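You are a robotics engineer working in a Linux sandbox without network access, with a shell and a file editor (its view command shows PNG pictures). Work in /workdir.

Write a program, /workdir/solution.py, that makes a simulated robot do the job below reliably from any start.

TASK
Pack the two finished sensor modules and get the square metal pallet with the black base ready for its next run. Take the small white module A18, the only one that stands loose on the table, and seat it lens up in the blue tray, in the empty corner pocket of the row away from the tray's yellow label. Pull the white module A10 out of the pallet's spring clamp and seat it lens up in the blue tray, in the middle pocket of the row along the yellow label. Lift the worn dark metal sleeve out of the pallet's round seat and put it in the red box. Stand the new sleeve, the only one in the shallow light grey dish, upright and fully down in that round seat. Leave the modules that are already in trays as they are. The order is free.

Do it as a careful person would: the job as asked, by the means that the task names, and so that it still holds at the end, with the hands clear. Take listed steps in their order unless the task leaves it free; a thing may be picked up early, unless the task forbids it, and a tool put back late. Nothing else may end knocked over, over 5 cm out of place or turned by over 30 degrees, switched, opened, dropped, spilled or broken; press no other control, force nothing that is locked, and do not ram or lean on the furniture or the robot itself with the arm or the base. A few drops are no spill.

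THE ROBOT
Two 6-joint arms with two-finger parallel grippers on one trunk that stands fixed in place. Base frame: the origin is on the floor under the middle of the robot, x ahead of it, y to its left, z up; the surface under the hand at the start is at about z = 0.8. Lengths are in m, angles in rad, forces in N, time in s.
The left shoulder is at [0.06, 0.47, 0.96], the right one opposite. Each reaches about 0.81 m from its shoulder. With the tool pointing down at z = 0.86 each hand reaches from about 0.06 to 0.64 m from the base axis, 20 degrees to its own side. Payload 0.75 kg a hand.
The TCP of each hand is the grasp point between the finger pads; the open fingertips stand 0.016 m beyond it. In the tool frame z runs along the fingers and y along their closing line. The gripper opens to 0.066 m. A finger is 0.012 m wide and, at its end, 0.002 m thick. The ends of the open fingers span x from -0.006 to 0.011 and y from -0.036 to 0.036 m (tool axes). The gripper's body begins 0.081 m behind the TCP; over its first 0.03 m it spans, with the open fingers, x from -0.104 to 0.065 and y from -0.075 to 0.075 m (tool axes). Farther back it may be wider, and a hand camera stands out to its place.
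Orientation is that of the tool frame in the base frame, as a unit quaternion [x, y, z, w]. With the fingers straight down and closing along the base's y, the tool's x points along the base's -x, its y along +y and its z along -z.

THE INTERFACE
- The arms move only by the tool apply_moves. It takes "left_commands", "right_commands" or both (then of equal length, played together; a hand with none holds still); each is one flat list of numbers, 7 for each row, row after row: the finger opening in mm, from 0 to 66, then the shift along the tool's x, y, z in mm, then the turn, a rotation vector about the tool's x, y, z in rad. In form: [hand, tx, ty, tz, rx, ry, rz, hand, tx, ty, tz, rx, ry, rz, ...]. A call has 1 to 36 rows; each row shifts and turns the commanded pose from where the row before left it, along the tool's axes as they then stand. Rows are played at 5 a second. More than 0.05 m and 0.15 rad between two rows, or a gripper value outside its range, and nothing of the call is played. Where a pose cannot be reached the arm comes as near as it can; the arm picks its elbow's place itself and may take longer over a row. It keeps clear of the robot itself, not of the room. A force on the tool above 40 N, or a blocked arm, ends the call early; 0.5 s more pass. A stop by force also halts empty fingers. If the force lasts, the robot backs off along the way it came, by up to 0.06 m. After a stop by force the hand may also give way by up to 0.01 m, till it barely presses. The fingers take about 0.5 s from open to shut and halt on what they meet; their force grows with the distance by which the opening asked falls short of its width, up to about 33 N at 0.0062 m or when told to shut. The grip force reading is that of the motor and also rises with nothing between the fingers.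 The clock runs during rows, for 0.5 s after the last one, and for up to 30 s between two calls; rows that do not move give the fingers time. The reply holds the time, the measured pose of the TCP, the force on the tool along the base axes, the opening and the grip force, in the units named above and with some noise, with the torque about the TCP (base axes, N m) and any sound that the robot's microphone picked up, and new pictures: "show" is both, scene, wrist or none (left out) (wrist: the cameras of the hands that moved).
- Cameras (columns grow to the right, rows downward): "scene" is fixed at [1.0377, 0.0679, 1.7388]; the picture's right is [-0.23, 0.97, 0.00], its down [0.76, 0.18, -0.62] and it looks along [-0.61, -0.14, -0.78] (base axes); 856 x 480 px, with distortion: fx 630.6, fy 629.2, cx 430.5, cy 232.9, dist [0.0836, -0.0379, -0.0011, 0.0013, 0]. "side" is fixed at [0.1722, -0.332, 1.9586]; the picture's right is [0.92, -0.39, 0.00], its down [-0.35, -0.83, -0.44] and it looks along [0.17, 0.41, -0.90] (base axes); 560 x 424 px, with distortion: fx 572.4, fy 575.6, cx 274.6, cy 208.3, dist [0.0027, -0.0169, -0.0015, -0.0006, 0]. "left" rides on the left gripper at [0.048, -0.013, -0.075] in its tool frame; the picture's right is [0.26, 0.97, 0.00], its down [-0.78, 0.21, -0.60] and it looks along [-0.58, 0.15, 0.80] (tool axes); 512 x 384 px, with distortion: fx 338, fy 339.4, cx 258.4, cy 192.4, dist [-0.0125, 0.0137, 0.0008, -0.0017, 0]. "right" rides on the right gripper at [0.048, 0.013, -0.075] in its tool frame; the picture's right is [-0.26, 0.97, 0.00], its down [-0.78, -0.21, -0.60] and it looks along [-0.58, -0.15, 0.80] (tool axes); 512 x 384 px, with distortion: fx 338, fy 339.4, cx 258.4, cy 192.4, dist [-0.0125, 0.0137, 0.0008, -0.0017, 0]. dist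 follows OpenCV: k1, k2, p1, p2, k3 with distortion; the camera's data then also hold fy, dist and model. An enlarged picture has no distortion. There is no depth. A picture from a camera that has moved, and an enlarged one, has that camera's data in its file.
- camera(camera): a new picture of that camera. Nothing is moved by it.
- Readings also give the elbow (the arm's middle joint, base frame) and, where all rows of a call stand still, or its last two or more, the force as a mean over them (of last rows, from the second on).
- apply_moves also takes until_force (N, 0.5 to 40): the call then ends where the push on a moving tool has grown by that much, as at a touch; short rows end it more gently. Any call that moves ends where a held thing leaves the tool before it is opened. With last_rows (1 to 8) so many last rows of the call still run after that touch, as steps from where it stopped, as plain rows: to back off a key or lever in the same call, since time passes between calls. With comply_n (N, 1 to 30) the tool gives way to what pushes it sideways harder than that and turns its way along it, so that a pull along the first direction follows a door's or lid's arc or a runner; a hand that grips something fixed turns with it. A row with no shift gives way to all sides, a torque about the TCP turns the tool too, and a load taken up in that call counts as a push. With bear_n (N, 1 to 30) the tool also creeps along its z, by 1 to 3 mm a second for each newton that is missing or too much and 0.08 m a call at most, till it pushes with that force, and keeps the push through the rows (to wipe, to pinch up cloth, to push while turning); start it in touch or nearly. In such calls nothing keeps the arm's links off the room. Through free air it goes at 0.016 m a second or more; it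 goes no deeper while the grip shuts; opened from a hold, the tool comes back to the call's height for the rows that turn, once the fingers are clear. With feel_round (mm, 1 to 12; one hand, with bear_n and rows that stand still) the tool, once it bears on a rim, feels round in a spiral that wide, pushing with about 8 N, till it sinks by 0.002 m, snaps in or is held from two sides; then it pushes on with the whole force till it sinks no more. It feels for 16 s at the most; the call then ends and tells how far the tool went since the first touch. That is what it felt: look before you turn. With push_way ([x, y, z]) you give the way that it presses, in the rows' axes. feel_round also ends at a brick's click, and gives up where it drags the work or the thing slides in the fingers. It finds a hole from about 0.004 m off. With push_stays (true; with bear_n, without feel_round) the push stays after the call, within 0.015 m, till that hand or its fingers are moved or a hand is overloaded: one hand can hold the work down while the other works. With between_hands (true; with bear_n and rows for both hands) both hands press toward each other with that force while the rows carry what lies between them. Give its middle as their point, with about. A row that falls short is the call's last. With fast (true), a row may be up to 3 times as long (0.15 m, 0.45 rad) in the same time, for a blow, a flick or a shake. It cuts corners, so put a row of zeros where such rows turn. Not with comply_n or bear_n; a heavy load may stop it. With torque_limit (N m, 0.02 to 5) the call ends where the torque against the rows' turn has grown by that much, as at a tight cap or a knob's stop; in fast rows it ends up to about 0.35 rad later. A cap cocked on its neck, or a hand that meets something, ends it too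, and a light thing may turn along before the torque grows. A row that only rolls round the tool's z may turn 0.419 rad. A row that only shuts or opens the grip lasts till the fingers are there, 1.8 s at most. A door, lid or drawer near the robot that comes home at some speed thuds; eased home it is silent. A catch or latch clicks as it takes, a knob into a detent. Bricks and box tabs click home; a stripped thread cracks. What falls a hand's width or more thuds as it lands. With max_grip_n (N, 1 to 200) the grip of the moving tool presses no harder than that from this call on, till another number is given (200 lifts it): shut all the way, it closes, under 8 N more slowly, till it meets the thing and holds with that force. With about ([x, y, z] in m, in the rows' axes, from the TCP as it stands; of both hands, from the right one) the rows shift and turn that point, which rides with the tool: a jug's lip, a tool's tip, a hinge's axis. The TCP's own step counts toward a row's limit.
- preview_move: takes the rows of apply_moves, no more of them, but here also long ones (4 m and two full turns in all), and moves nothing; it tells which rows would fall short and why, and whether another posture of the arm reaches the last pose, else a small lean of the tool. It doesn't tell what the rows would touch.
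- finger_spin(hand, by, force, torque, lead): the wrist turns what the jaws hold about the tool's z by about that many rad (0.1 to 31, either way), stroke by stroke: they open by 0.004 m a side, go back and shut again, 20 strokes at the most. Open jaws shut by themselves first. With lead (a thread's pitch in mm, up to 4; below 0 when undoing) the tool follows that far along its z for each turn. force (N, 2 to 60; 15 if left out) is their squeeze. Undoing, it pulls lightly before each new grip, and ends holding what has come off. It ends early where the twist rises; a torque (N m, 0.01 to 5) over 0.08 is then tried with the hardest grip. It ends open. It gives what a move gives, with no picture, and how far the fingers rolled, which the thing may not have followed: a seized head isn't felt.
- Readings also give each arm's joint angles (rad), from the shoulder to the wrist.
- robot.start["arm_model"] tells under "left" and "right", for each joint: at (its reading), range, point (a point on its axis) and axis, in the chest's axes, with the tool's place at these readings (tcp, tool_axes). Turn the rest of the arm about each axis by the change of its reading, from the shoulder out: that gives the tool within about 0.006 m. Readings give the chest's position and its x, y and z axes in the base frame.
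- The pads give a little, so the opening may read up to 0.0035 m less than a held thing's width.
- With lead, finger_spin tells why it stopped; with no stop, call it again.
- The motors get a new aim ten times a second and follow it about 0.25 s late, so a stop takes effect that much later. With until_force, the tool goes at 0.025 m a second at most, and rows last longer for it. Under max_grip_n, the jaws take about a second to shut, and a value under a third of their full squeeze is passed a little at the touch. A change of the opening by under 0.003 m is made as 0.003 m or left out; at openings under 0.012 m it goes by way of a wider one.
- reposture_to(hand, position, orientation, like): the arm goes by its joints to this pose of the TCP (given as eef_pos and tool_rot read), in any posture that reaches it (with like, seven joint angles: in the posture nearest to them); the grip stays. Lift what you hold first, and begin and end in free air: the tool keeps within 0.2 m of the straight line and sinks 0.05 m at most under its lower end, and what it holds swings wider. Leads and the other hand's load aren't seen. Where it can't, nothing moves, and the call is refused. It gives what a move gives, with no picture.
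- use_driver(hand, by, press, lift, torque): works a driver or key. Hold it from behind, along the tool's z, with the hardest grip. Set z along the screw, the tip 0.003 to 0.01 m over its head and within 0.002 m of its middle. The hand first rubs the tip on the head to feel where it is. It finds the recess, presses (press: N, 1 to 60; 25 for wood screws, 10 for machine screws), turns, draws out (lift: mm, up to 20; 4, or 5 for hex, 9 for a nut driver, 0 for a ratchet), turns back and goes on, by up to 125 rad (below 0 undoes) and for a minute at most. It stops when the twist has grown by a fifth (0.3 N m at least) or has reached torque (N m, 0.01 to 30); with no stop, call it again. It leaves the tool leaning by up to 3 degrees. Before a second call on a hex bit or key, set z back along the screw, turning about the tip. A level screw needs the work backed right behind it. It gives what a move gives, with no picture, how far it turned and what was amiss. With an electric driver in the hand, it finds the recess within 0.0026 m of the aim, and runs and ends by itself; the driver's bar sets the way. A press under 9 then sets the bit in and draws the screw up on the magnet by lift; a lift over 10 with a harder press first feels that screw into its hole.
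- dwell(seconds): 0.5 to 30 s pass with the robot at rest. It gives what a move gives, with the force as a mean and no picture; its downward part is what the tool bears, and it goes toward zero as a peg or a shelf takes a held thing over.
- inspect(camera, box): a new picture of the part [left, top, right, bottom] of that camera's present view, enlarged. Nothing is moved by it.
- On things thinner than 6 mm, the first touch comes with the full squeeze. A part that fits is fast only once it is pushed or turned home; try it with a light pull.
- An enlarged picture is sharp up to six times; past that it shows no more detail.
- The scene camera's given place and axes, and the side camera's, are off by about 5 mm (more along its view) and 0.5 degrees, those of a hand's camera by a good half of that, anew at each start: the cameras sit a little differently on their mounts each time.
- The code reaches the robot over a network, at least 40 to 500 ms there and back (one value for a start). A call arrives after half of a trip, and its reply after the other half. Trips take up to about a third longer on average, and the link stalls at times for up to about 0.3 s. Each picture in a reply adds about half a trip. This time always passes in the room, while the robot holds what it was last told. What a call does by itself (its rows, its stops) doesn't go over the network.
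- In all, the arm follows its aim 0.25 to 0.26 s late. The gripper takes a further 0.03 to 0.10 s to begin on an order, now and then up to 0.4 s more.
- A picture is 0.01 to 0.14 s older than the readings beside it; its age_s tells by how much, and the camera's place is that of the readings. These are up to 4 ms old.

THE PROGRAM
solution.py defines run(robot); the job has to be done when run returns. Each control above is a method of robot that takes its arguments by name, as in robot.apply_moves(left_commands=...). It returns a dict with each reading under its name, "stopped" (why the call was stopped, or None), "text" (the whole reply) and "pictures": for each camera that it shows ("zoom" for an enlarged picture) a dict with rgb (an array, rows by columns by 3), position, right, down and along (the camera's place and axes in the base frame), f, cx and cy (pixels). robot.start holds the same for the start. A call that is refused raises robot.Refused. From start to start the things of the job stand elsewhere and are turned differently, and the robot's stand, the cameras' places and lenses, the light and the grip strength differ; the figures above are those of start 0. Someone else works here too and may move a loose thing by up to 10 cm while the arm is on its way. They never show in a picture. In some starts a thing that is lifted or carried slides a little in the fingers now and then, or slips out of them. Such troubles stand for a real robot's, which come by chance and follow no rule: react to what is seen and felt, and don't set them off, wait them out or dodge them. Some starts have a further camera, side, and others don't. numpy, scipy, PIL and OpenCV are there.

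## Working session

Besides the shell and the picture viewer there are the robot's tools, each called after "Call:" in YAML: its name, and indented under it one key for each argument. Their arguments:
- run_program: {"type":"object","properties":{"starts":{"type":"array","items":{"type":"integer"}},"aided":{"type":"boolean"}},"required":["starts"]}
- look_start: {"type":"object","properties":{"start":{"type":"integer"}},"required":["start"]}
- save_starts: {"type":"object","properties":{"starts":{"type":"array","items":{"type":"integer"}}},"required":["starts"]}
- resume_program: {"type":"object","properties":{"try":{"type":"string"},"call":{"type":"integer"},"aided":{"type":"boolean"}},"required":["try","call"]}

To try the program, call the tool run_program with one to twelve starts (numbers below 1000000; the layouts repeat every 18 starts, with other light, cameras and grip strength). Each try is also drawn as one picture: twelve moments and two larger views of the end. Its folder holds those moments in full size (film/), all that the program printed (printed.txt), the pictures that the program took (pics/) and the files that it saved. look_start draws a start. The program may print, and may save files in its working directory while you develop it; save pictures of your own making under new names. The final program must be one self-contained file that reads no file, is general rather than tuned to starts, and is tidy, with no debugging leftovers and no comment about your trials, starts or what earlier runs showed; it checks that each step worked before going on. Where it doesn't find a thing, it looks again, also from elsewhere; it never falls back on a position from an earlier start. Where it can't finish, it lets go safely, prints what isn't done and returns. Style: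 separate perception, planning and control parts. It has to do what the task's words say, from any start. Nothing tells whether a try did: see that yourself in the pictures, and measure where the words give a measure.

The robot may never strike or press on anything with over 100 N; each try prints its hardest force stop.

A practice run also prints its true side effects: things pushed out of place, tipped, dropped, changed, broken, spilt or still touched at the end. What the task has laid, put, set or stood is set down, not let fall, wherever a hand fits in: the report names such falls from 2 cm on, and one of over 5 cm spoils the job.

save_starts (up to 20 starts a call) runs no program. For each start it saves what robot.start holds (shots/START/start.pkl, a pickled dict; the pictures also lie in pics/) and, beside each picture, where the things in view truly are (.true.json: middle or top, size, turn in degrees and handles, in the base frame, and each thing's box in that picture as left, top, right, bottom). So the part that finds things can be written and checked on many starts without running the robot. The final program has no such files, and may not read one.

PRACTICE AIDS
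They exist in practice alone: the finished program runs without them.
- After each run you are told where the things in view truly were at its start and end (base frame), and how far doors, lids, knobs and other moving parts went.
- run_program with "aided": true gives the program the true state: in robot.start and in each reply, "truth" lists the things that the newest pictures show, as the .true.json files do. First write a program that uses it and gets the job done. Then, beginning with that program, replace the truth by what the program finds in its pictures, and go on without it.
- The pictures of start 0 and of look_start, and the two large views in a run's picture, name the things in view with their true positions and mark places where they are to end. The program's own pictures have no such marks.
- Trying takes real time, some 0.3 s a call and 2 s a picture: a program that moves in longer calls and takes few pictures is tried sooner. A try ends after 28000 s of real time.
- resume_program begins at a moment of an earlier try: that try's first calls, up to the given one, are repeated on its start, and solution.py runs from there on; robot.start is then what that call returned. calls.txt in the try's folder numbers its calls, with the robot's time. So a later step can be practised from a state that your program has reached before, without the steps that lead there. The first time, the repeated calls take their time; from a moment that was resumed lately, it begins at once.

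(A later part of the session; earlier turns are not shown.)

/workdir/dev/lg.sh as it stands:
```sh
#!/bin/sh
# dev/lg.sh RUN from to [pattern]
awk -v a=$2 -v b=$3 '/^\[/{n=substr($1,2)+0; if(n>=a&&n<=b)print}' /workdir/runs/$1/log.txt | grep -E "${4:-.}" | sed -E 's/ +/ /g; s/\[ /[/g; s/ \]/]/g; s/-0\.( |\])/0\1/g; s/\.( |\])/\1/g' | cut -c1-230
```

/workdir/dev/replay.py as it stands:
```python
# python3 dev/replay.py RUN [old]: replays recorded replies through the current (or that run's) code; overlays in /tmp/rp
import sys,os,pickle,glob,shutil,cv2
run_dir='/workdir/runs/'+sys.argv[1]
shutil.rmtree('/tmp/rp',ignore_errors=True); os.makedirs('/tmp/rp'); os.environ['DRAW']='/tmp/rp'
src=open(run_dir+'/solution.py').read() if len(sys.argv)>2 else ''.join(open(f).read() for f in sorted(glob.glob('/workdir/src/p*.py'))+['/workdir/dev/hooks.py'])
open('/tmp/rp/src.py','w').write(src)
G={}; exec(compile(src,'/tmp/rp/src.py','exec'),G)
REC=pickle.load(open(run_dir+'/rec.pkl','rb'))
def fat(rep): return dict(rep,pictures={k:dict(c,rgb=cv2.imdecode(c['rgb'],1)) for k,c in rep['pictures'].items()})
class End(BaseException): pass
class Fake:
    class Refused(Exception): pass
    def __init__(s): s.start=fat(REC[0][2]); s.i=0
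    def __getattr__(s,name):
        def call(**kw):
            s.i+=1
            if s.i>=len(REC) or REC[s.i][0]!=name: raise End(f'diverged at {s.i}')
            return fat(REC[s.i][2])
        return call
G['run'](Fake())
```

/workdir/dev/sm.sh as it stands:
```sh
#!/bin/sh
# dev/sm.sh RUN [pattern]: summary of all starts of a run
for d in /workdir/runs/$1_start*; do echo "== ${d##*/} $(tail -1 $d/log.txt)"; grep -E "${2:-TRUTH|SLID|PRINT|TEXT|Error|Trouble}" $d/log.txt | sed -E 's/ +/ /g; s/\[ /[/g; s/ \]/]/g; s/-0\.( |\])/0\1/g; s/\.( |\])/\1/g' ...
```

Call:
run_program:
  starts: [7,8,9,10,11,13,14,15,16,17]
  aided: true

```text
start 7: the program ran to its end; ended at 425 s after 118 calls; force stops 0; side effects: module is still touched; picture: runs/013_start7/film.png
truly, at the start (base frame, m): sensor module middle [0.602, 0.033, 0.814], turned -109.0 degrees; blue module tray back right pocket top [0.522, -0.124, 0.805], turned -90.0 degrees; sensor module middle [0.455, 0.126, 0.872], turned -90.0 degrees; blue module tray front middle pocket top [0.468, -0.07, 0.805], turned -90.0 degrees; worn lens sleeve middle [0.506, 0.142, 0.858], turned -90.0 degrees; red reject box middle [0.379, 0.405, 0.817], turned 142.0 degrees; lens sleeve middle [0.68, 0.185, 0.815], turned -90.0 degrees; round pallet seat top [0.506, 0.142, 0.847], turned -90.0 degrees; nest jaw middle [0.465, 0.095, 0.852], slid to 0.0004 (shut 0.0, open 0.006); blue module tray middle [0.495, -0.07, 0.807], turned -90.0 degrees; sensor module middle [0.522, -0.016, 0.819], turned -90.0 degrees; workpiece pallet middle [0.485, 0.13, 0.835], turned -90.0 degrees; pressure knob middle [0.635, 0.37, 0.866], turned to 0.0 degrees (shut -90.0, open 45.0); air valve lever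 middle [0.635, 0.471, 0.865], turned to 0.0 degrees (shut 0.0, open 90.0); sleeve dish middle [0.68, 0.185, 0.808], turned -86.0 degrees
truly, at the end (base frame, m): sensor module middle [0.253, -0.376, 1.074], turned -143.0 degrees; blue module tray back right pocket top [0.523, -0.122, 0.805], turned -90.0 degrees; sensor module middle [0.47, -0.069, 0.819], turned -88.0 degrees; blue module tray front middle pocket top [0.47, -0.068, 0.805], turned -90.0 degrees; worn lens sleeve middle [0.377, 0.403, 0.815], turned -86.0 degrees; red reject box middle [0.379, 0.405, 0.817], turned 142.0 degrees; lens sleeve middle [0.505, 0.141, 0.858], turned -76.0 degrees; round pallet seat top [0.506, 0.142, 0.847], turned -90.0 degrees; nest jaw middle [0.465, 0.095, 0.852], slid to -0.0 (shut 0.0, open 0.006); workpiece pallet middle [0.485, 0.13, 0.835], turned -90.0 degrees; trim dial middle [0.6, -0.468, 0.849], turned to 0.0 degrees (shut -90.0, open 90.0); pressure knob middle [0.635, 0.37, 0.866], turned to 0.0 degrees (shut -90.0, open 45.0)
truly, parts that move: nest jaw slides from 0 (shut) to 6 (open) mm: 0.4 at the start, -0 to 0.5 on the way, -0 at the end; pressure knob turns from -90 (shut) to 45 (open) degrees: 0 at the start, 0 to 0 on the way, 0 at the end; air valve lever turns from 0 (shut) to 90 (open) degrees: 0 at the start, 0 to 0 on the way, 0 at the end; trim dial turns from -90 (shut) to 90 (open) degrees: 0 at the start, 0 to 0 on the way, 0 at the end; alcohol dispenser dish slides from 0 (shut) to 5 (open) mm: -0 at the start, -0 to -0 on the way, -0 at the end; store button slides from 0 (shut) to 3 (open) mm: -0 at the start, -0 to -0 on the way, -0 at the end
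the left hand does not settle
no way to bring A18 to its place
no way to bring A18 to its place
no way to bring A18 to its place
no way to bring A18 to its place
no way to bring A18 to its place
no way to bring A18 to its place
no way to bring A18 to its place
no way to bring A18 to its place
Not done: A18

start 8: the program ran to its end; ended at 340 s after 98 calls; force stops 0; side effects: none; picture: runs/013_start8/film.png
truly, at the start (base frame, m): sensor module middle [0.576, -0.017, 0.814], turned -140.0 degrees; blue module tray back right pocket top [0.347, -0.124, 0.805], turned -90.0 degrees; sensor module middle [0.28, 0.126, 0.872], turned -90.0 degrees; blue module tray front middle pocket top [0.293, -0.07, 0.805], turned -90.0 degrees; worn lens sleeve middle [0.331, 0.142, 0.858], turned -90.0 degrees; red reject box middle [0.414, 0.36, 0.817], turned 171.0 degrees; lens sleeve middle [0.505, 0.185, 0.815], turned -90.0 degrees; round pallet seat top [0.331, 0.142, 0.847], turned -90.0 degrees; return button middle [0.544, -0.652, 0.855], slid to -0.0 (shut 0.0, open 0.003); feed button middle [0.544, -0.705, 0.855], slid to -0.0 (shut 0.0, open 0.003); emergency stop button middle [0.56, -0.772, 0.881], slid to 0.0 (shut 0.0, open 0.007); test button middle [0.542, -0.555, 0.843], slid to -0.0 (shut 0.0, open 0.003); nest switch middle [0.595, -0.65, 0.861], turned to 0.0 degrees (shut 0.0, open 90.0); store button middle [0.542, -0.522, 0.843], slid to -0.0 (shut 0.0, open 0.003); nest jaw middle [0.29, 0.095, 0.852], slid to 0.0004 (shut 0.0, open 0.006); workpiece pallet middle [0.31, 0.13, 0.835], turned -90.0 degrees
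truly, at the end (base frame, m): sensor module middle [0.346, -0.121, 0.819], turned -90.0 degrees; blue module tray back right pocket top [0.347, -0.121, 0.805], turned -90.0 degrees; sensor module middle [0.293, -0.067, 0.819], turned 91.0 degrees; blue module tray front middle pocket top [0.293, -0.067, 0.805], turned -90.0 degrees; worn lens sleeve middle [0.411, 0.36, 0.815], turned -53.0 degrees; red reject box middle [0.414, 0.36, 0.817], turned 171.0 degrees; lens sleeve middle [0.33, 0.142, 0.858], turned -74.0 degrees; round pallet seat top [0.331, 0.142, 0.847], turned -90.0 degrees; workpiece pallet middle [0.31, 0.13, 0.835], turned -90.0 degrees; nest jaw middle [0.29, 0.095, 0.852], slid to -0.0 (shut 0.0, open 0.006); sensor module middle [0.508, -0.323, 0.819], turned -89.0 degrees; trim dial middle [0.55, -0.468, 0.849], turned to 0.0 degrees (shut -90.0, open 90.0); sensor module middle [0.507, -0.269, 0.819], turned -89.0 degrees; pressure knob middle [0.585, 0.37, 0.866], turned to 0.0 degrees (shut -90.0, open 45.0); store button middle [0.542, -0.522, 0.843], slid to -0.0 (shut 0.0, open 0.003); black module tray middle [0.535, -0.322, 0.807], turned -89.0 degrees
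truly, parts that move: return button slides from 0 (shut) to 3 (open) mm: -0 at the start, -0 to -0 on the way, -0 at the end; feed button slides from 0 (shut) to 3 (open) mm: -0 at the start, -0 to -0 on the way, -0 at the end; emergency stop button slides from 0 (shut) to 7 (open) mm: 0 at the start, 0 to 0 on the way, 0 at the end; test button slides from 0 (shut) to 3 (open) mm: -0 at the start, -0 to -0 on the way, -0 at the end; nest switch turns from 0 (shut) to 90 (open) degrees: 0 at the start, 0 to 0 on the way, 0 at the end; store button slides from 0 (shut) to 3 (open) mm: -0 at the start, -0 to -0 on the way, -0 at the end; nest jaw slides from 0 (shut) to 6 (open) mm: 0.4 at the start, -0 to 0.6 on the way, -0 at the end; trim dial turns from -90 (shut) to 90 (open) degrees: 0 at the start, 0 to 0 on the way, 0 at the end

start 9: the program ran to its end; ended at 375 s after 115 calls; force stops 0; side effects: none; picture: runs/013_start9/film.png
truly, at the start (base frame, m): sensor module middle [0.491, 0.049, 0.814], turned -72.0 degrees; blue module tray back right pocket top [0.391, -0.124, 0.805], turned -90.0 degrees; sensor module middle [0.324, 0.126, 0.872], turned -90.0 degrees; blue module tray front middle pocket top [0.337, -0.07, 0.805], turned -90.0 degrees; worn lens sleeve middle [0.375, 0.142, 0.858], turned -90.0 degrees; red reject box middle [0.408, 0.352, 0.817], turned -95.0 degrees; lens sleeve middle [0.549, 0.185, 0.815], turned -90.0 degrees; round pallet seat top [0.375, 0.142, 0.847], turned -90.0 degrees; blue module tray middle [0.364, -0.07, 0.807], turned -90.0 degrees; sensor module middle [0.391, -0.016, 0.819], turned -90.0 degrees; workpiece pallet middle [0.354, 0.13, 0.835], turned -90.0 degrees; nest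 jaw middle [0.334, 0.095, 0.852], slid to 0.0004 (shut 0.0, open 0.006); pressure knob middle [0.535, 0.37, 0.866], turned to 0.0 degrees (shut -90.0, open 45.0); sleeve dish middle [0.549, 0.185, 0.808], turned -86.0 degrees; air valve lever middle [0.535, 0.471, 0.865], turned to 0.0 degrees (shut 0.0, open 90.0); sensor module middle [0.551, -0.269, 0.819], turned -89.0 degrees
truly, at the end (base frame, m): sensor module middle [0.391, -0.124, 0.819], turned -91.0 degrees; blue module tray back right pocket top [0.391, -0.124, 0.805], turned -90.0 degrees; sensor module middle [0.336, -0.07, 0.819], turned 89.0 degrees; blue module tray front middle pocket top [0.337, -0.07, 0.805], turned -90.0 degrees; worn lens sleeve middle [0.405, 0.352, 0.815], turned -125.0 degrees; red reject box middle [0.408, 0.352, 0.817], turned -95.0 degrees; lens sleeve middle [0.374, 0.142, 0.858], turned -74.0 degrees; round pallet seat top [0.375, 0.142, 0.847], turned -90.0 degrees; pressure knob middle [0.535, 0.37, 0.866], turned to 0.0 degrees (shut -90.0, open 45.0); trim dial middle [0.5, -0.468, 0.849], turned to 0.0 degrees (shut -90.0, open 90.0); air valve lever middle [0.535, 0.471, 0.865], turned to 0.0 degrees (shut 0.0, open 90.0); workpiece pallet middle [0.354, 0.13, 0.835], turned -90.0 degrees; nest jaw middle [0.334, 0.095, 0.852], slid to -0.0 (shut 0.0, open 0.006); alcohol dispenser dish middle [0.515, 0.6, 0.863], slid to -0.0 (shut 0.0, open 0.005); sensor module middle [0.553, -0.377, 0.819], turned -89.0 degrees; sensor module middle [0.552, -0.323, 0.819], turned -89.0 degrees
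truly, parts that move: nest jaw slides from 0 (shut) to 6 (open) mm: 0.4 at the start, -0 to 0.6 on the way, -0 at the end; pressure knob turns from -90 (shut) to 45 (open) degrees: 0 at the start, 0 to 0 on the way, 0 at the end; air valve lever turns from 0 (shut) to 90 (open) degrees: 0 at the start, 0 to 0 on the way, 0 at the end; alcohol dispenser dish slides from 0 (shut) to 5 (open) mm: -0 at the start, -0 to -0 on the way, -0 at the end; trim dial turns from -90 (shut) to 90 (open) degrees: 0 at the start, 0 to 0 on the way, 0 at the end

start 10: the program ran to its end; ended at 435 s after 109 calls; force stops 0; side effects: none; picture: runs/013_start10/film.png
truly, at the start (base frame, m): sensor module middle [0.564, 0.072, 0.814], turned 140.0 degrees; blue module tray back right pocket top [0.441, -0.124, 0.805], turned -90.0 degrees; sensor module middle [0.374, 0.126, 0.872], turned -90.0 degrees; blue module tray front middle pocket top [0.387, -0.07, 0.805], turned -90.0 degrees; worn lens sleeve middle [0.425, 0.142, 0.858], turned -90.0 degrees; red reject box middle [0.312, 0.386, 0.817], turned 146.0 degrees; lens sleeve middle [0.599, 0.185, 0.815], turned -90.0 degrees; round pallet seat top [0.425, 0.142, 0.847], turned -90.0 degrees; blue module tray middle [0.414, -0.07, 0.807], turned -90.0 degrees; sensor module middle [0.441, -0.016, 0.819], turned -90.0 degrees; pressure knob middle [0.535, 0.37, 0.866], turned to 0.0 degrees (shut -90.0, open 45.0); nest jaw middle [0.384, 0.095, 0.852], slid to 0.0004 (shut 0.0, open 0.006); air valve lever middle [0.535, 0.471, 0.865], turned to 0.0 degrees (shut 0.0, open 90.0); workpiece pallet middle [0.404, 0.13, 0.835], turned -90.0 degrees; alcohol dispenser dish middle [0.515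, 0.6, 0.863], slid to -0.0 (shut 0.0, open 0.005); alcohol dispenser middle [0.515, 0.6, 0.827], turned -90.0 degrees
truly, at the end (base frame, m): sensor module middle [0.442, -0.123, 0.819], turned 92.0 degrees; blue module tray back right pocket top [0.441, -0.123, 0.805], turned -90.0 degrees; sensor module middle [0.387, -0.068, 0.819], turned 91.0 degrees; blue module tray front middle pocket top [0.387, -0.069, 0.805], turned -90.0 degrees; worn lens sleeve middle [0.308, 0.386, 0.815], turned -64.0 degrees; red reject box middle [0.312, 0.386, 0.817], turned 146.0 degrees; lens sleeve middle [0.599, 0.185, 0.815], turned -90.0 degrees; round pallet seat top [0.425, 0.142, 0.847], turned -90.0 degrees; pressure knob middle [0.535, 0.37, 0.866], turned to 6.7 degrees (shut -90.0, open 45.0); trim dial middle [0.5, -0.468, 0.849], turned to 0.0 degrees (shut -90.0, open 90.0); air valve lever middle [0.535, 0.471, 0.865], turned to 0.0 degrees (shut 0.0, open 90.0); store button middle [0.492, -0.522, 0.843], slid to -0.0 (shut 0.0, open 0.003); workpiece pallet middle [0.404, 0.13, 0.835], turned -90.0 degrees; nest jaw middle [0.384, 0.095, 0.852], slid to -0.0 (shut 0.0, open 0.006); return button middle [0.494, -0.652, 0.855], slid to -0.0 (shut 0.0, open 0.003); tester hood middle [0.618, -0.505, 0.868], turned to -0.0 degrees (shut 0.0, open 105.0)
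truly, parts that move: pressure knob turns from -90 (shut) to 45 (open) degrees: 0 at the start, 0 to 6.7 on the way, 6.7 at the end; nest jaw slides from 0 (shut) to 6 (open) mm: 0.4 at the start, -0 to 0.6 on the way, -0 at the end; air valve lever turns from 0 (shut) to 90 (open) degrees: 0 at the start, 0 to 0 on the way, 0 at the end; alcohol dispenser dish slides from 0 (shut) to 5 (open) mm: -0 at the start, -0 to -0 on the way, -0 at the end; return button slides from 0 (shut) to 3 (open) mm: -0 at the start, -0 to -0 on the way, -0 at the end; tester hood turns from 0 (shut) to 105 (open) degrees: -0 at the start, -0 to -0 on the way, -0 at the end; trim dial turns from -90 (shut) to 90 (open) degrees: 0 at the start, 0 to 0 on the way, 0 at the end; store button slides from 0 (shut) to 3 (open) mm: -0 at the start, -0 to -0 on the way, -0 at the end
A18 is not where it was
dish is not where it was
dish is not where it was
dish is not where it was
dish is not where it was
dish is not where it was
dish is not where it was
dish is not where it was
dish is not where it was
Not done: new

start 11: the program ran to its end; ended at 297 s after 86 calls; force stops 0; side effects: none; picture: runs/013_start11/film.png
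truly, at the start (base frame, m): sensor module middle [0.657, -0.156, 0.814], turned -63.0 degrees; blue module tray back right pocket top [0.436, -0.324, 0.805], turned -90.0 degrees; sensor module middle [0.369, -0.074, 0.872], turned -90.0 degrees; blue module tray front middle pocket top [0.382, -0.27, 0.805], turned -90.0 degrees; worn lens sleeve middle [0.42, -0.058, 0.858], turned -90.0 degrees; red reject box middle [0.458, 0.133, 0.817], turned -34.0 degrees; lens sleeve middle [0.594, -0.015, 0.815], turned -90.0 degrees; round pallet seat top [0.42, -0.058, 0.847], turned -90.0 degrees; workpiece pallet middle [0.399, -0.07, 0.835], turned -90.0 degrees; nest jaw middle [0.379, -0.105, 0.852], slid to 0.0004 (shut 0.0, open 0.006); pressure knob middle [0.585, 0.17, 0.866], turned to 0.0 degrees (shut -90.0, open 45.0); air valve lever middle [0.585, 0.271, 0.865], turned to 0.0 degrees (shut 0.0, open 90.0); sleeve dish middle [0.594, -0.015, 0.808], turned -86.0 degrees; sensor module middle [0.436, -0.216, 0.819], turned -90.0 degrees; blue module tray middle [0.409, -0.27, 0.807], turned -90.0 degrees; alcohol dispenser dish middle [0.565, 0.4, 0.863], slid to -0.0 (shut 0.0, open 0.005)
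truly, at the end (base frame, m): sensor module middle [0.436, -0.324, 0.819], turned -91.0 degrees; blue module tray back right pocket top [0.436, -0.324, 0.805], turned -90.0 degrees; sensor module middle [0.383, -0.269, 0.819], turned -90.0 degrees; blue module tray front middle pocket top [0.382, -0.27, 0.805], turned -90.0 degrees; worn lens sleeve middle [0.454, 0.133, 0.815], turned -67.0 degrees; red reject box middle [0.458, 0.133, 0.817], turned -34.0 degrees; lens sleeve middle [0.42, -0.058, 0.858], turned -14.0 degrees; round pallet seat top [0.42, -0.058, 0.847], turned -90.0 degrees; blue module tray middle [0.409, -0.27, 0.807], turned -90.0 degrees; sensor module middle [0.436, -0.216, 0.819], turned -90.0 degrees; alcohol dispenser dish middle [0.565, 0.4, 0.863], slid to -0.0 (shut 0.0, open 0.005); nest jaw middle [0.379, -0.105, 0.852], slid to -0.0 (shut 0.0, open 0.006); alcohol dispenser middle [0.565, 0.4, 0.827], turned -90.0 degrees; air valve lever middle [0.585, 0.271, 0.865], turned to 0.0 degrees (shut 0.0, open 90.0); foam cleaning sponge middle [0.56, 0.48, 0.813]; workpiece pallet middle [0.399, -0.07, 0.835], turned -90.0 degrees
truly, parts that move: nest jaw slides from 0 (shut) to 6 (open) mm: 0.4 at the start, -0 to 0.6 on the way, -0 at the end; pressure knob turns from -90 (shut) to 45 (open) degrees: 0 at the start, 0 to 0 on the way, 0 at the end; air valve lever turns from 0 (shut) to 90 (open) degrees: 0 at the start, 0 to 0 on the way, 0 at the end; alcohol dispenser dish slides from 0 (shut) to 5 (open) mm: -0 at the start, -0 to -0 on the way, -0 at the end; parts scale tare button slides from 0 (shut) to 2 (open) mm: -0 at the start, -0 to -0 on the way, -0 at the end
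A18 is not where it was

start 13: the program ran to its end; ended at 969 s after 281 calls; force stops 0; side effects: none; picture: runs/013_start13/film.png
truly, at the start (base frame, m): sensor module middle [0.427, -0.081, 0.814], turned 25.0 degrees; blue module tray back right pocket top [0.351, -0.174, 0.805], turned -90.0 degrees; sensor module middle [0.284, 0.076, 0.872], turned -90.0 degrees; blue module tray front middle pocket top [0.297, -0.12, 0.805], turned -90.0 degrees; worn lens sleeve middle [0.335, 0.092, 0.858], turned -90.0 degrees; red reject box middle [0.347, 0.353, 0.817], turned -57.0 degrees; lens sleeve middle [0.509, 0.135, 0.815], turned -90.0 degrees; round pallet seat top [0.335, 0.092, 0.847], turned -90.0 degrees; nest jaw middle [0.294, 0.045, 0.852], slid to 0.0004 (shut 0.0, open 0.006); workpiece pallet middle [0.314, 0.08, 0.835], turned -90.0 degrees; sensor module middle [0.351, -0.066, 0.819], turned -90.0 degrees; blue module tray middle [0.324, -0.12, 0.807], turned -90.0 degrees; sleeve dish middle [0.509, 0.135, 0.808], turned -86.0 degrees; sensor module middle [0.511, -0.319, 0.819], turned -88.0 degrees; pressure knob middle [0.585, 0.32, 0.866], turned to 0.0 degrees (shut -90.0, open 45.0); hex key middle [0.614, 0.12, 0.802], turned -78.0 degrees
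truly, at the end (base frame, m): sensor module middle [0.433, -0.188, 0.814], turned -61.0 degrees; blue module tray back right pocket top [0.357, -0.173, 0.805], turned -91.0 degrees; sensor module middle [0.367, 0.05, 0.861], turned -119.0 degrees; blue module tray front middle pocket top [0.305, -0.118, 0.805], turned -91.0 degrees; worn lens sleeve middle [0.344, 0.352, 0.815], turned -82.0 degrees; red reject box middle [0.347, 0.353, 0.817], turned -57.0 degrees; lens sleeve middle [0.333, 0.091, 0.858], turned -74.0 degrees; round pallet seat top [0.333, 0.091, 0.847], turned -90.0 degrees; sensor module middle [0.512, -0.373, 0.819], turned -88.0 degrees; sensor module middle [0.511, -0.319, 0.819], turned -88.0 degrees; sensor module middle [0.513, -0.427, 0.819], turned -88.0 degrees; blue module tray middle [0.332, -0.119, 0.807], turned -91.0 degrees; workpiece pallet middle [0.312, 0.079, 0.835], turned -90.0 degrees; air valve lever middle [0.585, 0.421, 0.865], turned to 0.0 degrees (shut 0.0, open 90.0); pressure knob middle [0.585, 0.32, 0.866], turned to 0.0 degrees (shut -90.0, open 45.0); black module tray middle [0.539, -0.372, 0.807], turned -88.0 degrees
truly, parts that move: nest jaw slides from 0 (shut) to 6 (open) mm: 0.4 at the start, -0 to 0.6 on the way, -0 at the end; pressure knob turns from -90 (shut) to 45 (open) degrees: 0 at the start, 0 to 0 on the way, 0 at the end; air valve lever turns from 0 (shut) to 90 (open) degrees: 0 at the start, 0 to 0 on the way, 0 at the end; alcohol dispenser dish slides from 0 (shut) to 5 (open) mm: -0 at the start, -0 to -0 on the way, -0 at the end
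the fingers did not close on A10
the fingers did not close on A10
the fingers did not close on A10
the fingers did not close on A10
the fingers did not close on A10
the right hand does not settle
the left hand does not settle
Not done: A10
A18 is not where it was
A18 does not go down into its place
A18 does not go down into its place
A18 does not go down into its place
A18 does not go down into its place
A18 does not go down into its place
A18 does not go down into its place
Not done: A18

start 14: the program ran to its end; ended at 410 s after 109 calls; force stops 0; side effects: none; picture: runs/013_start14/film.png
truly, at the start (base frame, m): sensor module middle [0.564, 0.03, 0.814], turned 163.0 degrees; blue module tray back right pocket top [0.47, -0.174, 0.805], turned -90.0 degrees; sensor module middle [0.403, 0.076, 0.872], turned -90.0 degrees; blue module tray front middle pocket top [0.416, -0.12, 0.805], turned -90.0 degrees; worn lens sleeve middle [0.454, 0.092, 0.858], turned -90.0 degrees; red reject box middle [0.396, 0.267, 0.817], turned -92.0 degrees; lens sleeve middle [0.628, 0.135, 0.815], turned -90.0 degrees; round pallet seat top [0.454, 0.092, 0.847], turned -90.0 degrees; nest jaw middle [0.413, 0.045, 0.852], slid to 0.0004 (shut 0.0, open 0.006); workpiece pallet middle [0.433, 0.08, 0.835], turned -90.0 degrees; pressure knob middle [0.585, 0.32, 0.866], turned to 0.0 degrees (shut -90.0, open 45.0); blue module tray middle [0.443, -0.12, 0.807], turned -90.0 degrees; sensor module middle [0.47, -0.066, 0.819], turned -90.0 degrees; air valve lever middle [0.585, 0.421, 0.865], turned to 0.0 degrees (shut 0.0, open 90.0); sleeve dish middle [0.628, 0.135, 0.808], turned -86.0 degrees; alcohol dispenser dish middle [0.565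, 0.55, 0.863], slid to -0.0 (shut 0.0, open 0.005)
truly, at the end (base frame, m): sensor module middle [0.47, -0.173, 0.819], turned 90.0 degrees; blue module tray back right pocket top [0.47, -0.173, 0.805], turned -90.0 degrees; sensor module middle [0.416, -0.119, 0.819], turned -89.0 degrees; blue module tray front middle pocket top [0.416, -0.12, 0.805], turned -90.0 degrees; worn lens sleeve middle [0.393, 0.267, 0.815], turned -116.0 degrees; red reject box middle [0.396, 0.267, 0.817], turned -92.0 degrees; lens sleeve middle [0.454, 0.092, 0.858], turned -88.0 degrees; round pallet seat top [0.454, 0.092, 0.847], turned -90.0 degrees; air valve lever middle [0.585, 0.421, 0.865], turned to 0.0 degrees (shut 0.0, open 90.0); pressure knob middle [0.585, 0.32, 0.866], turned to 0.0 degrees (shut -90.0, open 45.0); trim dial middle [0.55, -0.518, 0.849], turned to 0.0 degrees (shut -90.0, open 90.0); alcohol dispenser dish middle [0.565, 0.55, 0.863], slid to -0.0 (shut 0.0, open 0.005); store button middle [0.542, -0.572, 0.843], slid to -0.0 (shut 0.0, open 0.003); blue module tray middle [0.443, -0.119, 0.807], turned -90.0 degrees; workpiece pallet middle [0.433, 0.08, 0.835], turned -90.0 degrees; alcohol dispenser middle [0.565, 0.55, 0.827], turned -90.0 degrees
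truly, parts that move: nest jaw slides from 0 (shut) to 6 (open) mm: 0.4 at the start, -0 to 0.6 on the way, -0 at the end; pressure knob turns from -90 (shut) to 45 (open) degrees: 0 at the start, 0 to 0 on the way, 0 at the end; air valve lever turns from 0 (shut) to 90 (open) degrees: 0 at the start, 0 to 0 on the way, 0 at the end; alcohol dispenser dish slides from 0 (shut) to 5 (open) mm: -0 at the start, -0 to -0 on the way, -0 at the end; trim dial turns from -90 (shut) to 90 (open) degrees: 0 at the start, 0 to 0 on the way, 0 at the end; store button slides from 0 (shut) to 3 (open) mm: -0 at the start, -0 to -0 on the way, -0 at the end

start 15: the program ran to its end; ended at 272 s after 79 calls; force stops 0; side effects: none; picture: runs/013_start15/film.png
truly, at the start (base frame, m): sensor module middle [0.642, -0.106, 0.814], turned 128.0 degrees; blue module tray back right pocket top [0.444, -0.324, 0.805], turned -90.0 degrees; sensor module middle [0.377, -0.074, 0.872], turned -90.0 degrees; blue module tray front middle pocket top [0.39, -0.27, 0.805], turned -90.0 degrees; worn lens sleeve middle [0.428, -0.058, 0.858], turned -90.0 degrees; red reject box middle [0.303, 0.13, 0.817], turned -140.0 degrees; lens sleeve middle [0.602, -0.015, 0.815], turned -90.0 degrees; round pallet seat top [0.428, -0.058, 0.847], turned -90.0 degrees; workpiece pallet middle [0.407, -0.07, 0.835], turned -90.0 degrees; nest jaw middle [0.387, -0.105, 0.852], slid to 0.0004 (shut 0.0, open 0.006); blue module tray middle [0.417, -0.27, 0.807], turned -90.0 degrees; sensor module middle [0.444, -0.216, 0.819], turned -90.0 degrees; pressure knob middle [0.585, 0.17, 0.866], turned to 0.0 degrees (shut -90.0, open 45.0); sleeve dish middle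 [0.602, -0.015, 0.808], turned -86.0 degrees; air valve lever middle [0.585, 0.271, 0.865], turned to 0.0 degrees (shut 0.0, open 90.0); sensor module middle [0.604, -0.469, 0.819], turned -89.0 degrees
truly, at the end (base frame, m): sensor module middle [0.443, -0.324, 0.819], turned 90.0 degrees; blue module tray back right pocket top [0.443, -0.324, 0.805], turned -90.0 degrees; sensor module middle [0.389, -0.27, 0.819], turned -90.0 degrees; blue module tray front middle pocket top [0.389, -0.27, 0.805], turned -90.0 degrees; worn lens sleeve middle [0.297, 0.127, 0.815], turned -123.0 degrees; red reject box middle [0.303, 0.13, 0.817], turned -140.0 degrees; lens sleeve middle [0.427, -0.058, 0.858], turned -15.0 degrees; round pallet seat top [0.428, -0.058, 0.847], turned -90.0 degrees; blue module tray middle [0.416, -0.27, 0.807], turned -90.0 degrees; sensor module middle [0.443, -0.216, 0.819], turned -90.0 degrees; nest jaw middle [0.387, -0.105, 0.852], slid to -0.0 (shut 0.0, open 0.006); alcohol dispenser middle [0.565, 0.4, 0.827], turned -90.0 degrees; air valve lever middle [0.585, 0.271, 0.865], turned to 0.0 degrees (shut 0.0, open 90.0); foam cleaning sponge middle [0.56, 0.48, 0.813]; workpiece pallet middle [0.407, -0.07, 0.835], turned -90.0 degrees
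truly, parts that move: nest jaw slides from 0 (shut) to 6 (open) mm: 0.4 at the start, -0 to 0.6 on the way, -0 at the end; pressure knob turns from -90 (shut) to 45 (open) degrees: 0 at the start, 0 to 0 on the way, 0 at the end; air valve lever turns from 0 (shut) to 90 (open) degrees: 0 at the start, 0 to 0 on the way, 0 at the end; alcohol dispenser dish slides from 0 (shut) to 5 (open) mm: -0 at the start, -0 to -0 on the way, -0 at the end; pallet stopper slides from 0 (shut) to 12 (open) mm: -0 at the start, -0 to -0 on the way, -0 at the end

start 16: the program ran to its end; ended at 375 s after 110 calls; force stops 1, the hardest at 40 N; side effects: none; picture: runs/013_start16/film.png
truly, at the start (base frame, m): sensor module middle [0.551, 0.007, 0.814], turned -52.0 degrees; blue module tray back right pocket top [0.476, -0.074, 0.805], turned -90.0 degrees; sensor module middle [0.409, 0.176, 0.872], turned -90.0 degrees; blue module tray front middle pocket top [0.422, -0.02, 0.805], turned -90.0 degrees; worn lens sleeve middle [0.46, 0.192, 0.858], turned -90.0 degrees; red reject box middle [0.374, 0.375, 0.817], turned 125.0 degrees; lens sleeve middle [0.634, 0.235, 0.815], turned -90.0 degrees; round pallet seat top [0.46, 0.192, 0.847], turned -90.0 degrees; blue module tray middle [0.449, -0.02, 0.807], turned -90.0 degrees; sensor module middle [0.476, 0.034, 0.819], turned -90.0 degrees; nest jaw middle [0.419, 0.145, 0.852], slid to 0.0004 (shut 0.0, open 0.006); workpiece pallet middle [0.439, 0.18, 0.835], turned -90.0 degrees; sensor module middle [0.636, -0.219, 0.819], turned -89.0 degrees; sensor module middle [0.637, -0.273, 0.819], turned -89.0 degrees; pressure knob middle [0.635, 0.42, 0.866], turned to 0.0 degrees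 (shut -90.0, open 45.0); sensor module middle [0.69, -0.217, 0.819], turned -89.0 degrees
truly, at the end (base frame, m): sensor module middle [0.475, -0.074, 0.819], turned -90.0 degrees; blue module tray back right pocket top [0.475, -0.074, 0.805], turned -90.0 degrees; sensor module middle [0.422, -0.02, 0.819], turned 90.0 degrees; blue module tray front middle pocket top [0.422, -0.019, 0.805], turned -90.0 degrees; worn lens sleeve middle [0.371, 0.372, 0.815], turned -100.0 degrees; red reject box middle [0.374, 0.375, 0.817], turned 125.0 degrees; lens sleeve middle [0.46, 0.192, 0.858], turned -76.0 degrees; round pallet seat top [0.46, 0.192, 0.847], turned -90.0 degrees; nest jaw middle [0.419, 0.145, 0.852], slid to -0.0 (shut 0.0, open 0.006); workpiece pallet middle [0.439, 0.18, 0.835], turned -90.0 degrees; store button middle [0.592, -0.472, 0.843], slid to -0.0 (shut 0.0, open 0.003); test button middle [0.592, -0.505, 0.843], slid to -0.0 (shut 0.0, open 0.003); pressure knob middle [0.635, 0.42, 0.866], turned to 0.0 degrees (shut -90.0, open 45.0)
truly, parts that move: nest jaw slides from 0 (shut) to 6 (open) mm: 0.4 at the start, -0 to 0.5 on the way, -0 at the end; pressure knob turns from -90 (shut) to 45 (open) degrees: 0 at the start, 0 to 0 on the way, 0 at the end; store button slides from 0 (shut) to 3 (open) mm: -0 at the start, -0 to -0 on the way, -0 at the end; test button slides from 0 (shut) to 3 (open) mm: -0 at the start, -0 to -0 on the way, -0 at the end; air valve lever turns from 0 (shut) to 90 (open) degrees: 0 at the start, 0 to 0 on the way, 0 at the end; alcohol dispenser dish slides from 0 (shut) to 5 (open) mm: -0 at the start, -0 to -0 on the way, -0 at the end
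the right arm did not get there (stopped in row 7 (right hand): the force on the tool passed its limit at 40 N (the readings are from after the stop); the commanded pose is now the measured one)

start 17: the program ran to its end; ended at 381 s after 107 calls; force stops 0; side effects: none; picture: runs/013_start17/film.png
truly, at the start (base frame, m): sensor module middle [0.602, -0.24, 0.814], turned -74.0 degrees; blue module tray back right pocket top [0.482, -0.224, 0.805], turned -90.0 degrees; sensor module middle [0.415, 0.026, 0.872], turned -90.0 degrees; blue module tray front middle pocket top [0.428, -0.17, 0.805], turned -90.0 degrees; worn lens sleeve middle [0.466, 0.042, 0.858], turned -90.0 degrees; red reject box middle [0.528, 0.284, 0.817], turned -178.0 degrees; lens sleeve middle [0.64, 0.085, 0.815], turned -90.0 degrees; round pallet seat top [0.466, 0.042, 0.847], turned -90.0 degrees; nest jaw middle [0.425, -0.005, 0.852], slid to 0.0004 (shut 0.0, open 0.006); workpiece pallet middle [0.445, 0.03, 0.835], turned -90.0 degrees; return button middle [0.644, -0.752, 0.855], slid to -0.0 (shut 0.0, open 0.003); feed button middle [0.644, -0.805, 0.855], slid to -0.0 (shut 0.0, open 0.003); test button middle [0.642, -0.655, 0.843], slid to -0.0 (shut 0.0, open 0.003); sensor module middle [0.482, -0.116, 0.819], turned -90.0 degrees; store button middle [0.642, -0.622, 0.843], slid to -0.0 (shut 0.0, open 0.003); emergency stop button middle [0.66, -0.872, 0.881], slid to 0.0 (shut 0.0, open 0.007)
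truly, at the end (base frame, m): sensor module middle [0.481, -0.227, 0.819], turned -90.0 degrees; blue module tray back right pocket top [0.481, -0.227, 0.805], turned -90.0 degrees; sensor module middle [0.429, -0.173, 0.819], turned -90.0 degrees; blue module tray front middle pocket top [0.428, -0.173, 0.805], turned -90.0 degrees; worn lens sleeve middle [0.525, 0.284, 0.815], turned -58.0 degrees; red reject box middle [0.528, 0.284, 0.817], turned -178.0 degrees; lens sleeve middle [0.466, 0.042, 0.858], turned -166.0 degrees; round pallet seat top [0.466, 0.042, 0.847], turned -90.0 degrees; blue module tray middle [0.455, -0.173, 0.807], turned -90.0 degrees; sensor module middle [0.482, -0.118, 0.819], turned -90.0 degrees
truly, parts that move: nest jaw slides from 0 (shut) to 6 (open) mm: 0.4 at the start, -0 to 0.6 on the way, -0 at the end; return button slides from 0 (shut) to 3 (open) mm: -0 at the start, -0 to -0 on the way, -0 at the end; feed button slides from 0 (shut) to 3 (open) mm: -0 at the start, -0 to -0 on the way, -0 at the end; test button slides from 0 (shut) to 3 (open) mm: -0 at the start, -0 to -0 on the way, -0 at the end; store button slides from 0 (shut) to 3 (open) mm: -0 at the start, -0 to -0 on the way, -0 at the end; emergency stop button slides from 0 (shut) to 7 (open) mm: 0 at the start, 0 to 0 on the way, 0 at the end; trim dial turns from -90 (shut) to 90 (open) degrees: 0 at the start, 0 to 0 on the way, 0 at the end; nest switch turns from 0 (shut) to 90 (open) degrees: 0 at the start, 0 to 0 on the way, 0 at the end
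```

```bash
cd /workdir && dev/sm.sh 013 'TRUTH|SLID|TEXT|Error' 150 8; dev/lg.sh 013_start13 28 62 'A10|PLAN|STEER|HOLD|PRINT|pallet|move|TRUTH' | cut -c1-150 | head -70
```

```text
== 013_start10 [109] cpu 90
[42] held A10 still 0.13 slid 0.71 [0.1 0.1 -3.6 3.6 0.2 -0.2] SLID true [2 23 50] tilt 4
[44] held A10 still 0.33 slid 0.70 [0 0.8 -1.5 4.5 0 -0.2] SLID true [0 0 16] tilt 5
[52] TRUTH A18 moved [564 72 814] [585 21 814] tilt 0 yaw 140.0
== 013_start11 [86] cpu 77
[26] held worn still 0.03 slid 0.77 [-0.1 0 -1.2 -0.3 -0.1 0] SLID true [-5 2 25] tilt 0
[48] TRUTH A18 moved [657 -156 814] [571 -135 814] tilt 0 yaw -68.0
[62] held A18 still -0.24 slid 0.64 [0 -0.3 -2.7 -0.9 -0.1 0.3] SLID true [-1 1 26] tilt 3
== 013_start13 [281] cpu 189
[119] held A10 still 0.40 slid 0.61 [0 0.2 -2.9 0.8 -0.5 -0.1] SLID true [70 171 64] tilt 1
[127] TRUTH A18 moved [427 -81 814] [423 -132 814] tilt 0 yaw 20.0
[253] held A18 still 0.25 slid 0.59 [-0.1 0 -4.5 0.2 0.9 -0.1] SLID true [63 -16 45] tilt 1
== 013_start14 [109] cpu 82
[99] held new still 0.44 slid 0.65 [-0.2 0 -1.1 -0.1 -0.5 0] SLID true [1 0 28] tilt 0
== 013_start15 [79] cpu 78
== 013_start16 [110] cpu 94
[54] TRUTH A18 moved [551 7 814] [619 25 814] tilt 0 yaw -42.0
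[55] TEXT ['stops so far: 1, the hardest at 40 N', 'stopped in row 7 (right hand): the force on the tool passed its limit at 40 N (the readings are fr
[56] TEXT ['stops so far: 1, the hardest at 40 N']
== 013_start17 [107] cpu 77
[74] TRUTH A18 was held [482 -223 819] [482 -227 819] tilt 0 yaw -90.0
[74] TRUTH pk18 was held [482 -224 805] [482 -227 805] tilt None yaw -90.0
[74] TRUTH pk10 moved [428 -170 805] [428 -173 805] tilt None yaw -90.0
== 013_start7 [118] cpu 121
[41] held A10 still 0.16 slid 0.43 [0.9 -1.1 -0.1 -1.9 -1.2 4.7] SLID true [-13 12 48] tilt 1
[49] held A10 still 0.44 slid 0.60 [0.1 -0.5 0.2 -0.6 -0.4 3] SLID true [0 -1 18] tilt 0
[92] TRUTH new moved [680 185 815] [669 157 815] tilt 0 yaw -92.0
== 013_start8 [98] cpu 71
[42] TRUTH pk18 moved [347 -124 805] [347 -121 805] tilt None yaw -90.0
[42] TRUTH A10 was held [293 -71 819] [293 -67 819] tilt 0 yaw 91.0
[42] TRUTH pk10 was held [293 -70 805] [293 -67 805] tilt None yaw -90.0
== 013_start9 [115] cpu 100
[28] move l t=107 rows 12 open 22.4 F [2.5 -0.7 -4]
[28] PLAN A10 right w 34 tilt 30 to tray [288.7 -115.4 804.8] yaw 89
[29] move l t=114 rows 20 open 22.4 F [-1.1 -1.7 -5.3]
[30] move r t=116 rows 2 open 47.1 F [-0.3 1.7 -1.3]
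[31] move r t=124 rows 36 open 47.1 F [-4.1 -24.5 -2.2]
[32] move r t=125 rows 2 open 47.1 F [1.7 9.8 0.9]
[32] obs ri pallet sc 0.60 n 437 sh 0.64 inn [-21.1 -5.7 7.6 1.5 0.9 0.5]
[32] obs ri A10 sc 0.49 n 201 sh 1.00 inn [0.8 -0.4 -0.3 -0.1 0 0]
[33] move r t=129 rows 9 open 47.1 F [-0.2 -3 1.7]
[33] obs ri pallet sc 0.62 n 393 sh 0.53 inn [-0.2 -0.6 0.1 0.1 -0.1 0]
[33] obs ri A10 sc 0.55 n 200 sh 1.00 inn [0.1 0 -0.2 -0.1 0 0]
[33] STEER 1 miss [0 0.5 0.6]
[34] move r t=132 rows 10 open 47.1 F [0.5 4.4 1.4]
[34] obs ri pallet sc 0.59 n 366 sh 0.52 inn [-0.2 0.2 0.2 0.1 0 0.1]
[34] obs ri A10 sc 0.52 n 162 sh 1.00 inn [-0.2 0.2 -0.4 -0.1 0 0]
[35] move r t=135 rows 7 open 47.1 F [-0.5 -1.3 -2.4]
[35] obs ri pallet sc 0.59 n 364 sh 0.51 inn [0 0.1 0.3 0.1 0 0]
[35] obs ri A10 sc 0.53 n 160 sh 1.00 inn [0 0.1 -0.3 -0.1 0 0]
[36] move r t=139 rows 12 open 47.1 F [3 15.8 2.2]
[36] obs ri pallet sc 0.58 n 370 sh 0.52 inn [0.1 0 -0.2 0 0 0]
[36] obs ri A10 sc 0.54 n 160 sh 1.00 inn [-0.1 0.1 -0.3 -0.1 0 -0.1]
[36] STEER 3 miss [0.2 -1.2 -1.4]
[37] move r t=142 rows 8 open 47.1 F [-5.7 -24.8 -2.1]
[37] obs ri pallet sc 0.58 n 327 sh 0.48 inn [0.1 0.2 0.5 0.1 0 0]
[37] obs ri A10 sc 0.57 n 153 sh 1.00 inn [0.1 0 0 0 0 -0.1]
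[38] move r t=145 rows 7 open 46.7 F [0.7 14.5 6.2]
[38] obs ri pallet sc 0.60 n 322 sh 0.48 inn [0 0.1 0 0 0 0]
[38] obs ri A10 sc 0.60 n 153 sh 1.00 inn [0 0 0 0 0 -0.1]
[38] STEER 2 miss [0.6 -0.2 -0.1]
[39] move r t=147 rows 2 open 43.7 F [-3.5 -15.5 0.4]
[39] PRINT the fingers did not close on A10
[40] move r t=148 rows 2 open 52.8 F [1.7 5.5 1.8]
[41] move r t=151 rows 11 open 52.8 F [0 -5.8 -4.8]
[41] PLAN A10 right w 22 tilt -10 to tray [289.4 -117.2 804.8] yaw -90
[42] move r t=154 rows 2 open 35.0 F [2.5 16.5 -0.6]
[43] move r t=161 rows 30 open 35.0 F [9.7 19.8 4.2]
[43] obs ri pallet sc 0.52 n 399 sh 0.55 inn [2.6 -0.1 1.8 -0.2 -0.1 0.1]
[43] obs ri A10 sc 0.41 n 194 sh 1.00 inn [-0.5 0.1 0.3 -0.1 -0.2 0]
[44] move r t=165 rows 10 open 35.0 F [-9.3 -19.5 -5.6]
[44] obs ri pallet sc 0.52 n 372 sh 0.52 inn [0.2 0.3 -0.3 0.1 0 0]
[44] obs ri A10 sc 0.47 n 212 sh 1.00 inn [0 -0.1 0.3 -0.1 -0.1 0]
[44] STEER 1 miss [-0.1 -1.8 -1.3]
[45] move r t=168 rows 10 open 35.0 F [7.4 14.7 4.4]
[45] obs ri pallet sc 0.53 n 310 sh 0.45 inn [-0.3 0.2 -0.2 0 0.1 0]
[45] obs ri A10 sc 0.46 n 212 sh 1.00 inn [-0.1 -0.1 0.2 -0.1 -0.1 0.1]
[46] move r t=171 rows 7 open 35.0 F [-7.3 -15.6 -2]
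[46] obs ri pallet sc 0.50 n 337 sh 0.47 inn [0.2 0 0.1 0 0 0]
[46] obs ri A10 sc 0.45 n 210 sh 1.00 inn [0.1 0.1 0.1 -0.1 0 0]
[46] STEER 2 miss [-0.3 -1.3 0]
[47] move r t=174 rows 8 open 35.0 F [2.6 9.7 2.6]
[47] obs ri pallet sc 0.52 n 279 sh 0.42 inn [-0.2 0 -0.1 0 0 0]
[47] obs ri A10 sc 0.39 n 206 sh 1.00 inn [0 -0.1 0.2 -0.1 -0.1 0.1]
[48] move r t=177 rows 7 open 35.0 F [-10.5 -25.3 -3.2]
[48] obs ri pallet sc 0.52 n 278 sh 0.42 inn [0.1 0.2 0.3 0.1 0 0]
[48] obs ri A10 sc 0.42 n 209 sh 1.00 inn [-0.1 0 0.1 -0.1 0 0]
[49] move r t=180 rows 7 open 35.0 F [-3.3 -9.1 -2.6]
[49] obs ri pallet sc 0.54 n 276 sh 0.41 inn [0 -0.1 -0.2 0 0 0]
[49] obs ri A10 sc 0.43 n 209 sh 1.00 inn [0 0 -0.1 -0.1 0 0]
[50] move r t=183 rows 11 open 34.6 F [8 17.1 6.5]
[50] obs ri pallet sc 0.52 n 281 sh 0.42 inn [-0.2 0 -0.1 0 0 0]
[50] obs ri A10 sc 0.43 n 203 sh 1.00 inn [0 -0.1 0 -0.1 0 0]
[50] STEER 4 miss [1.8 -0.6 -0.3]
[51] move r t=185 rows 2 open 32.7 F [1.7 1.7 2.1]
[51] PRINT the fingers did not close on A10
[52] move r t=186 rows 2 open 41.4 F [1.1 0.4 2.1]
[53] move r t=189 rows 11 open 41.4 F [-1.6 -2.1 -5.4]
[53] PLAN A10 right w 34 tilt -25 to tray [290.5 -117 804.8] yaw 90
[54] move r t=193 rows 2 open 46.7 F [3.8 10.4 -0.9]
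[55] move r t=200 rows 30 open 46.7 F [0.5 4.6 -3.3]
[55] obs ri pallet sc 0.61 n 539 sh 0.73 inn [-3.2 2 2 0.2 0.1 0.4]
```

```bash
cd /workdir && timeout 100 python3 dev/replay.py 013_start13 old >/dev/null; ls /tmp/rp | tail -2
```

```text
plan109.pkl
src.py
```

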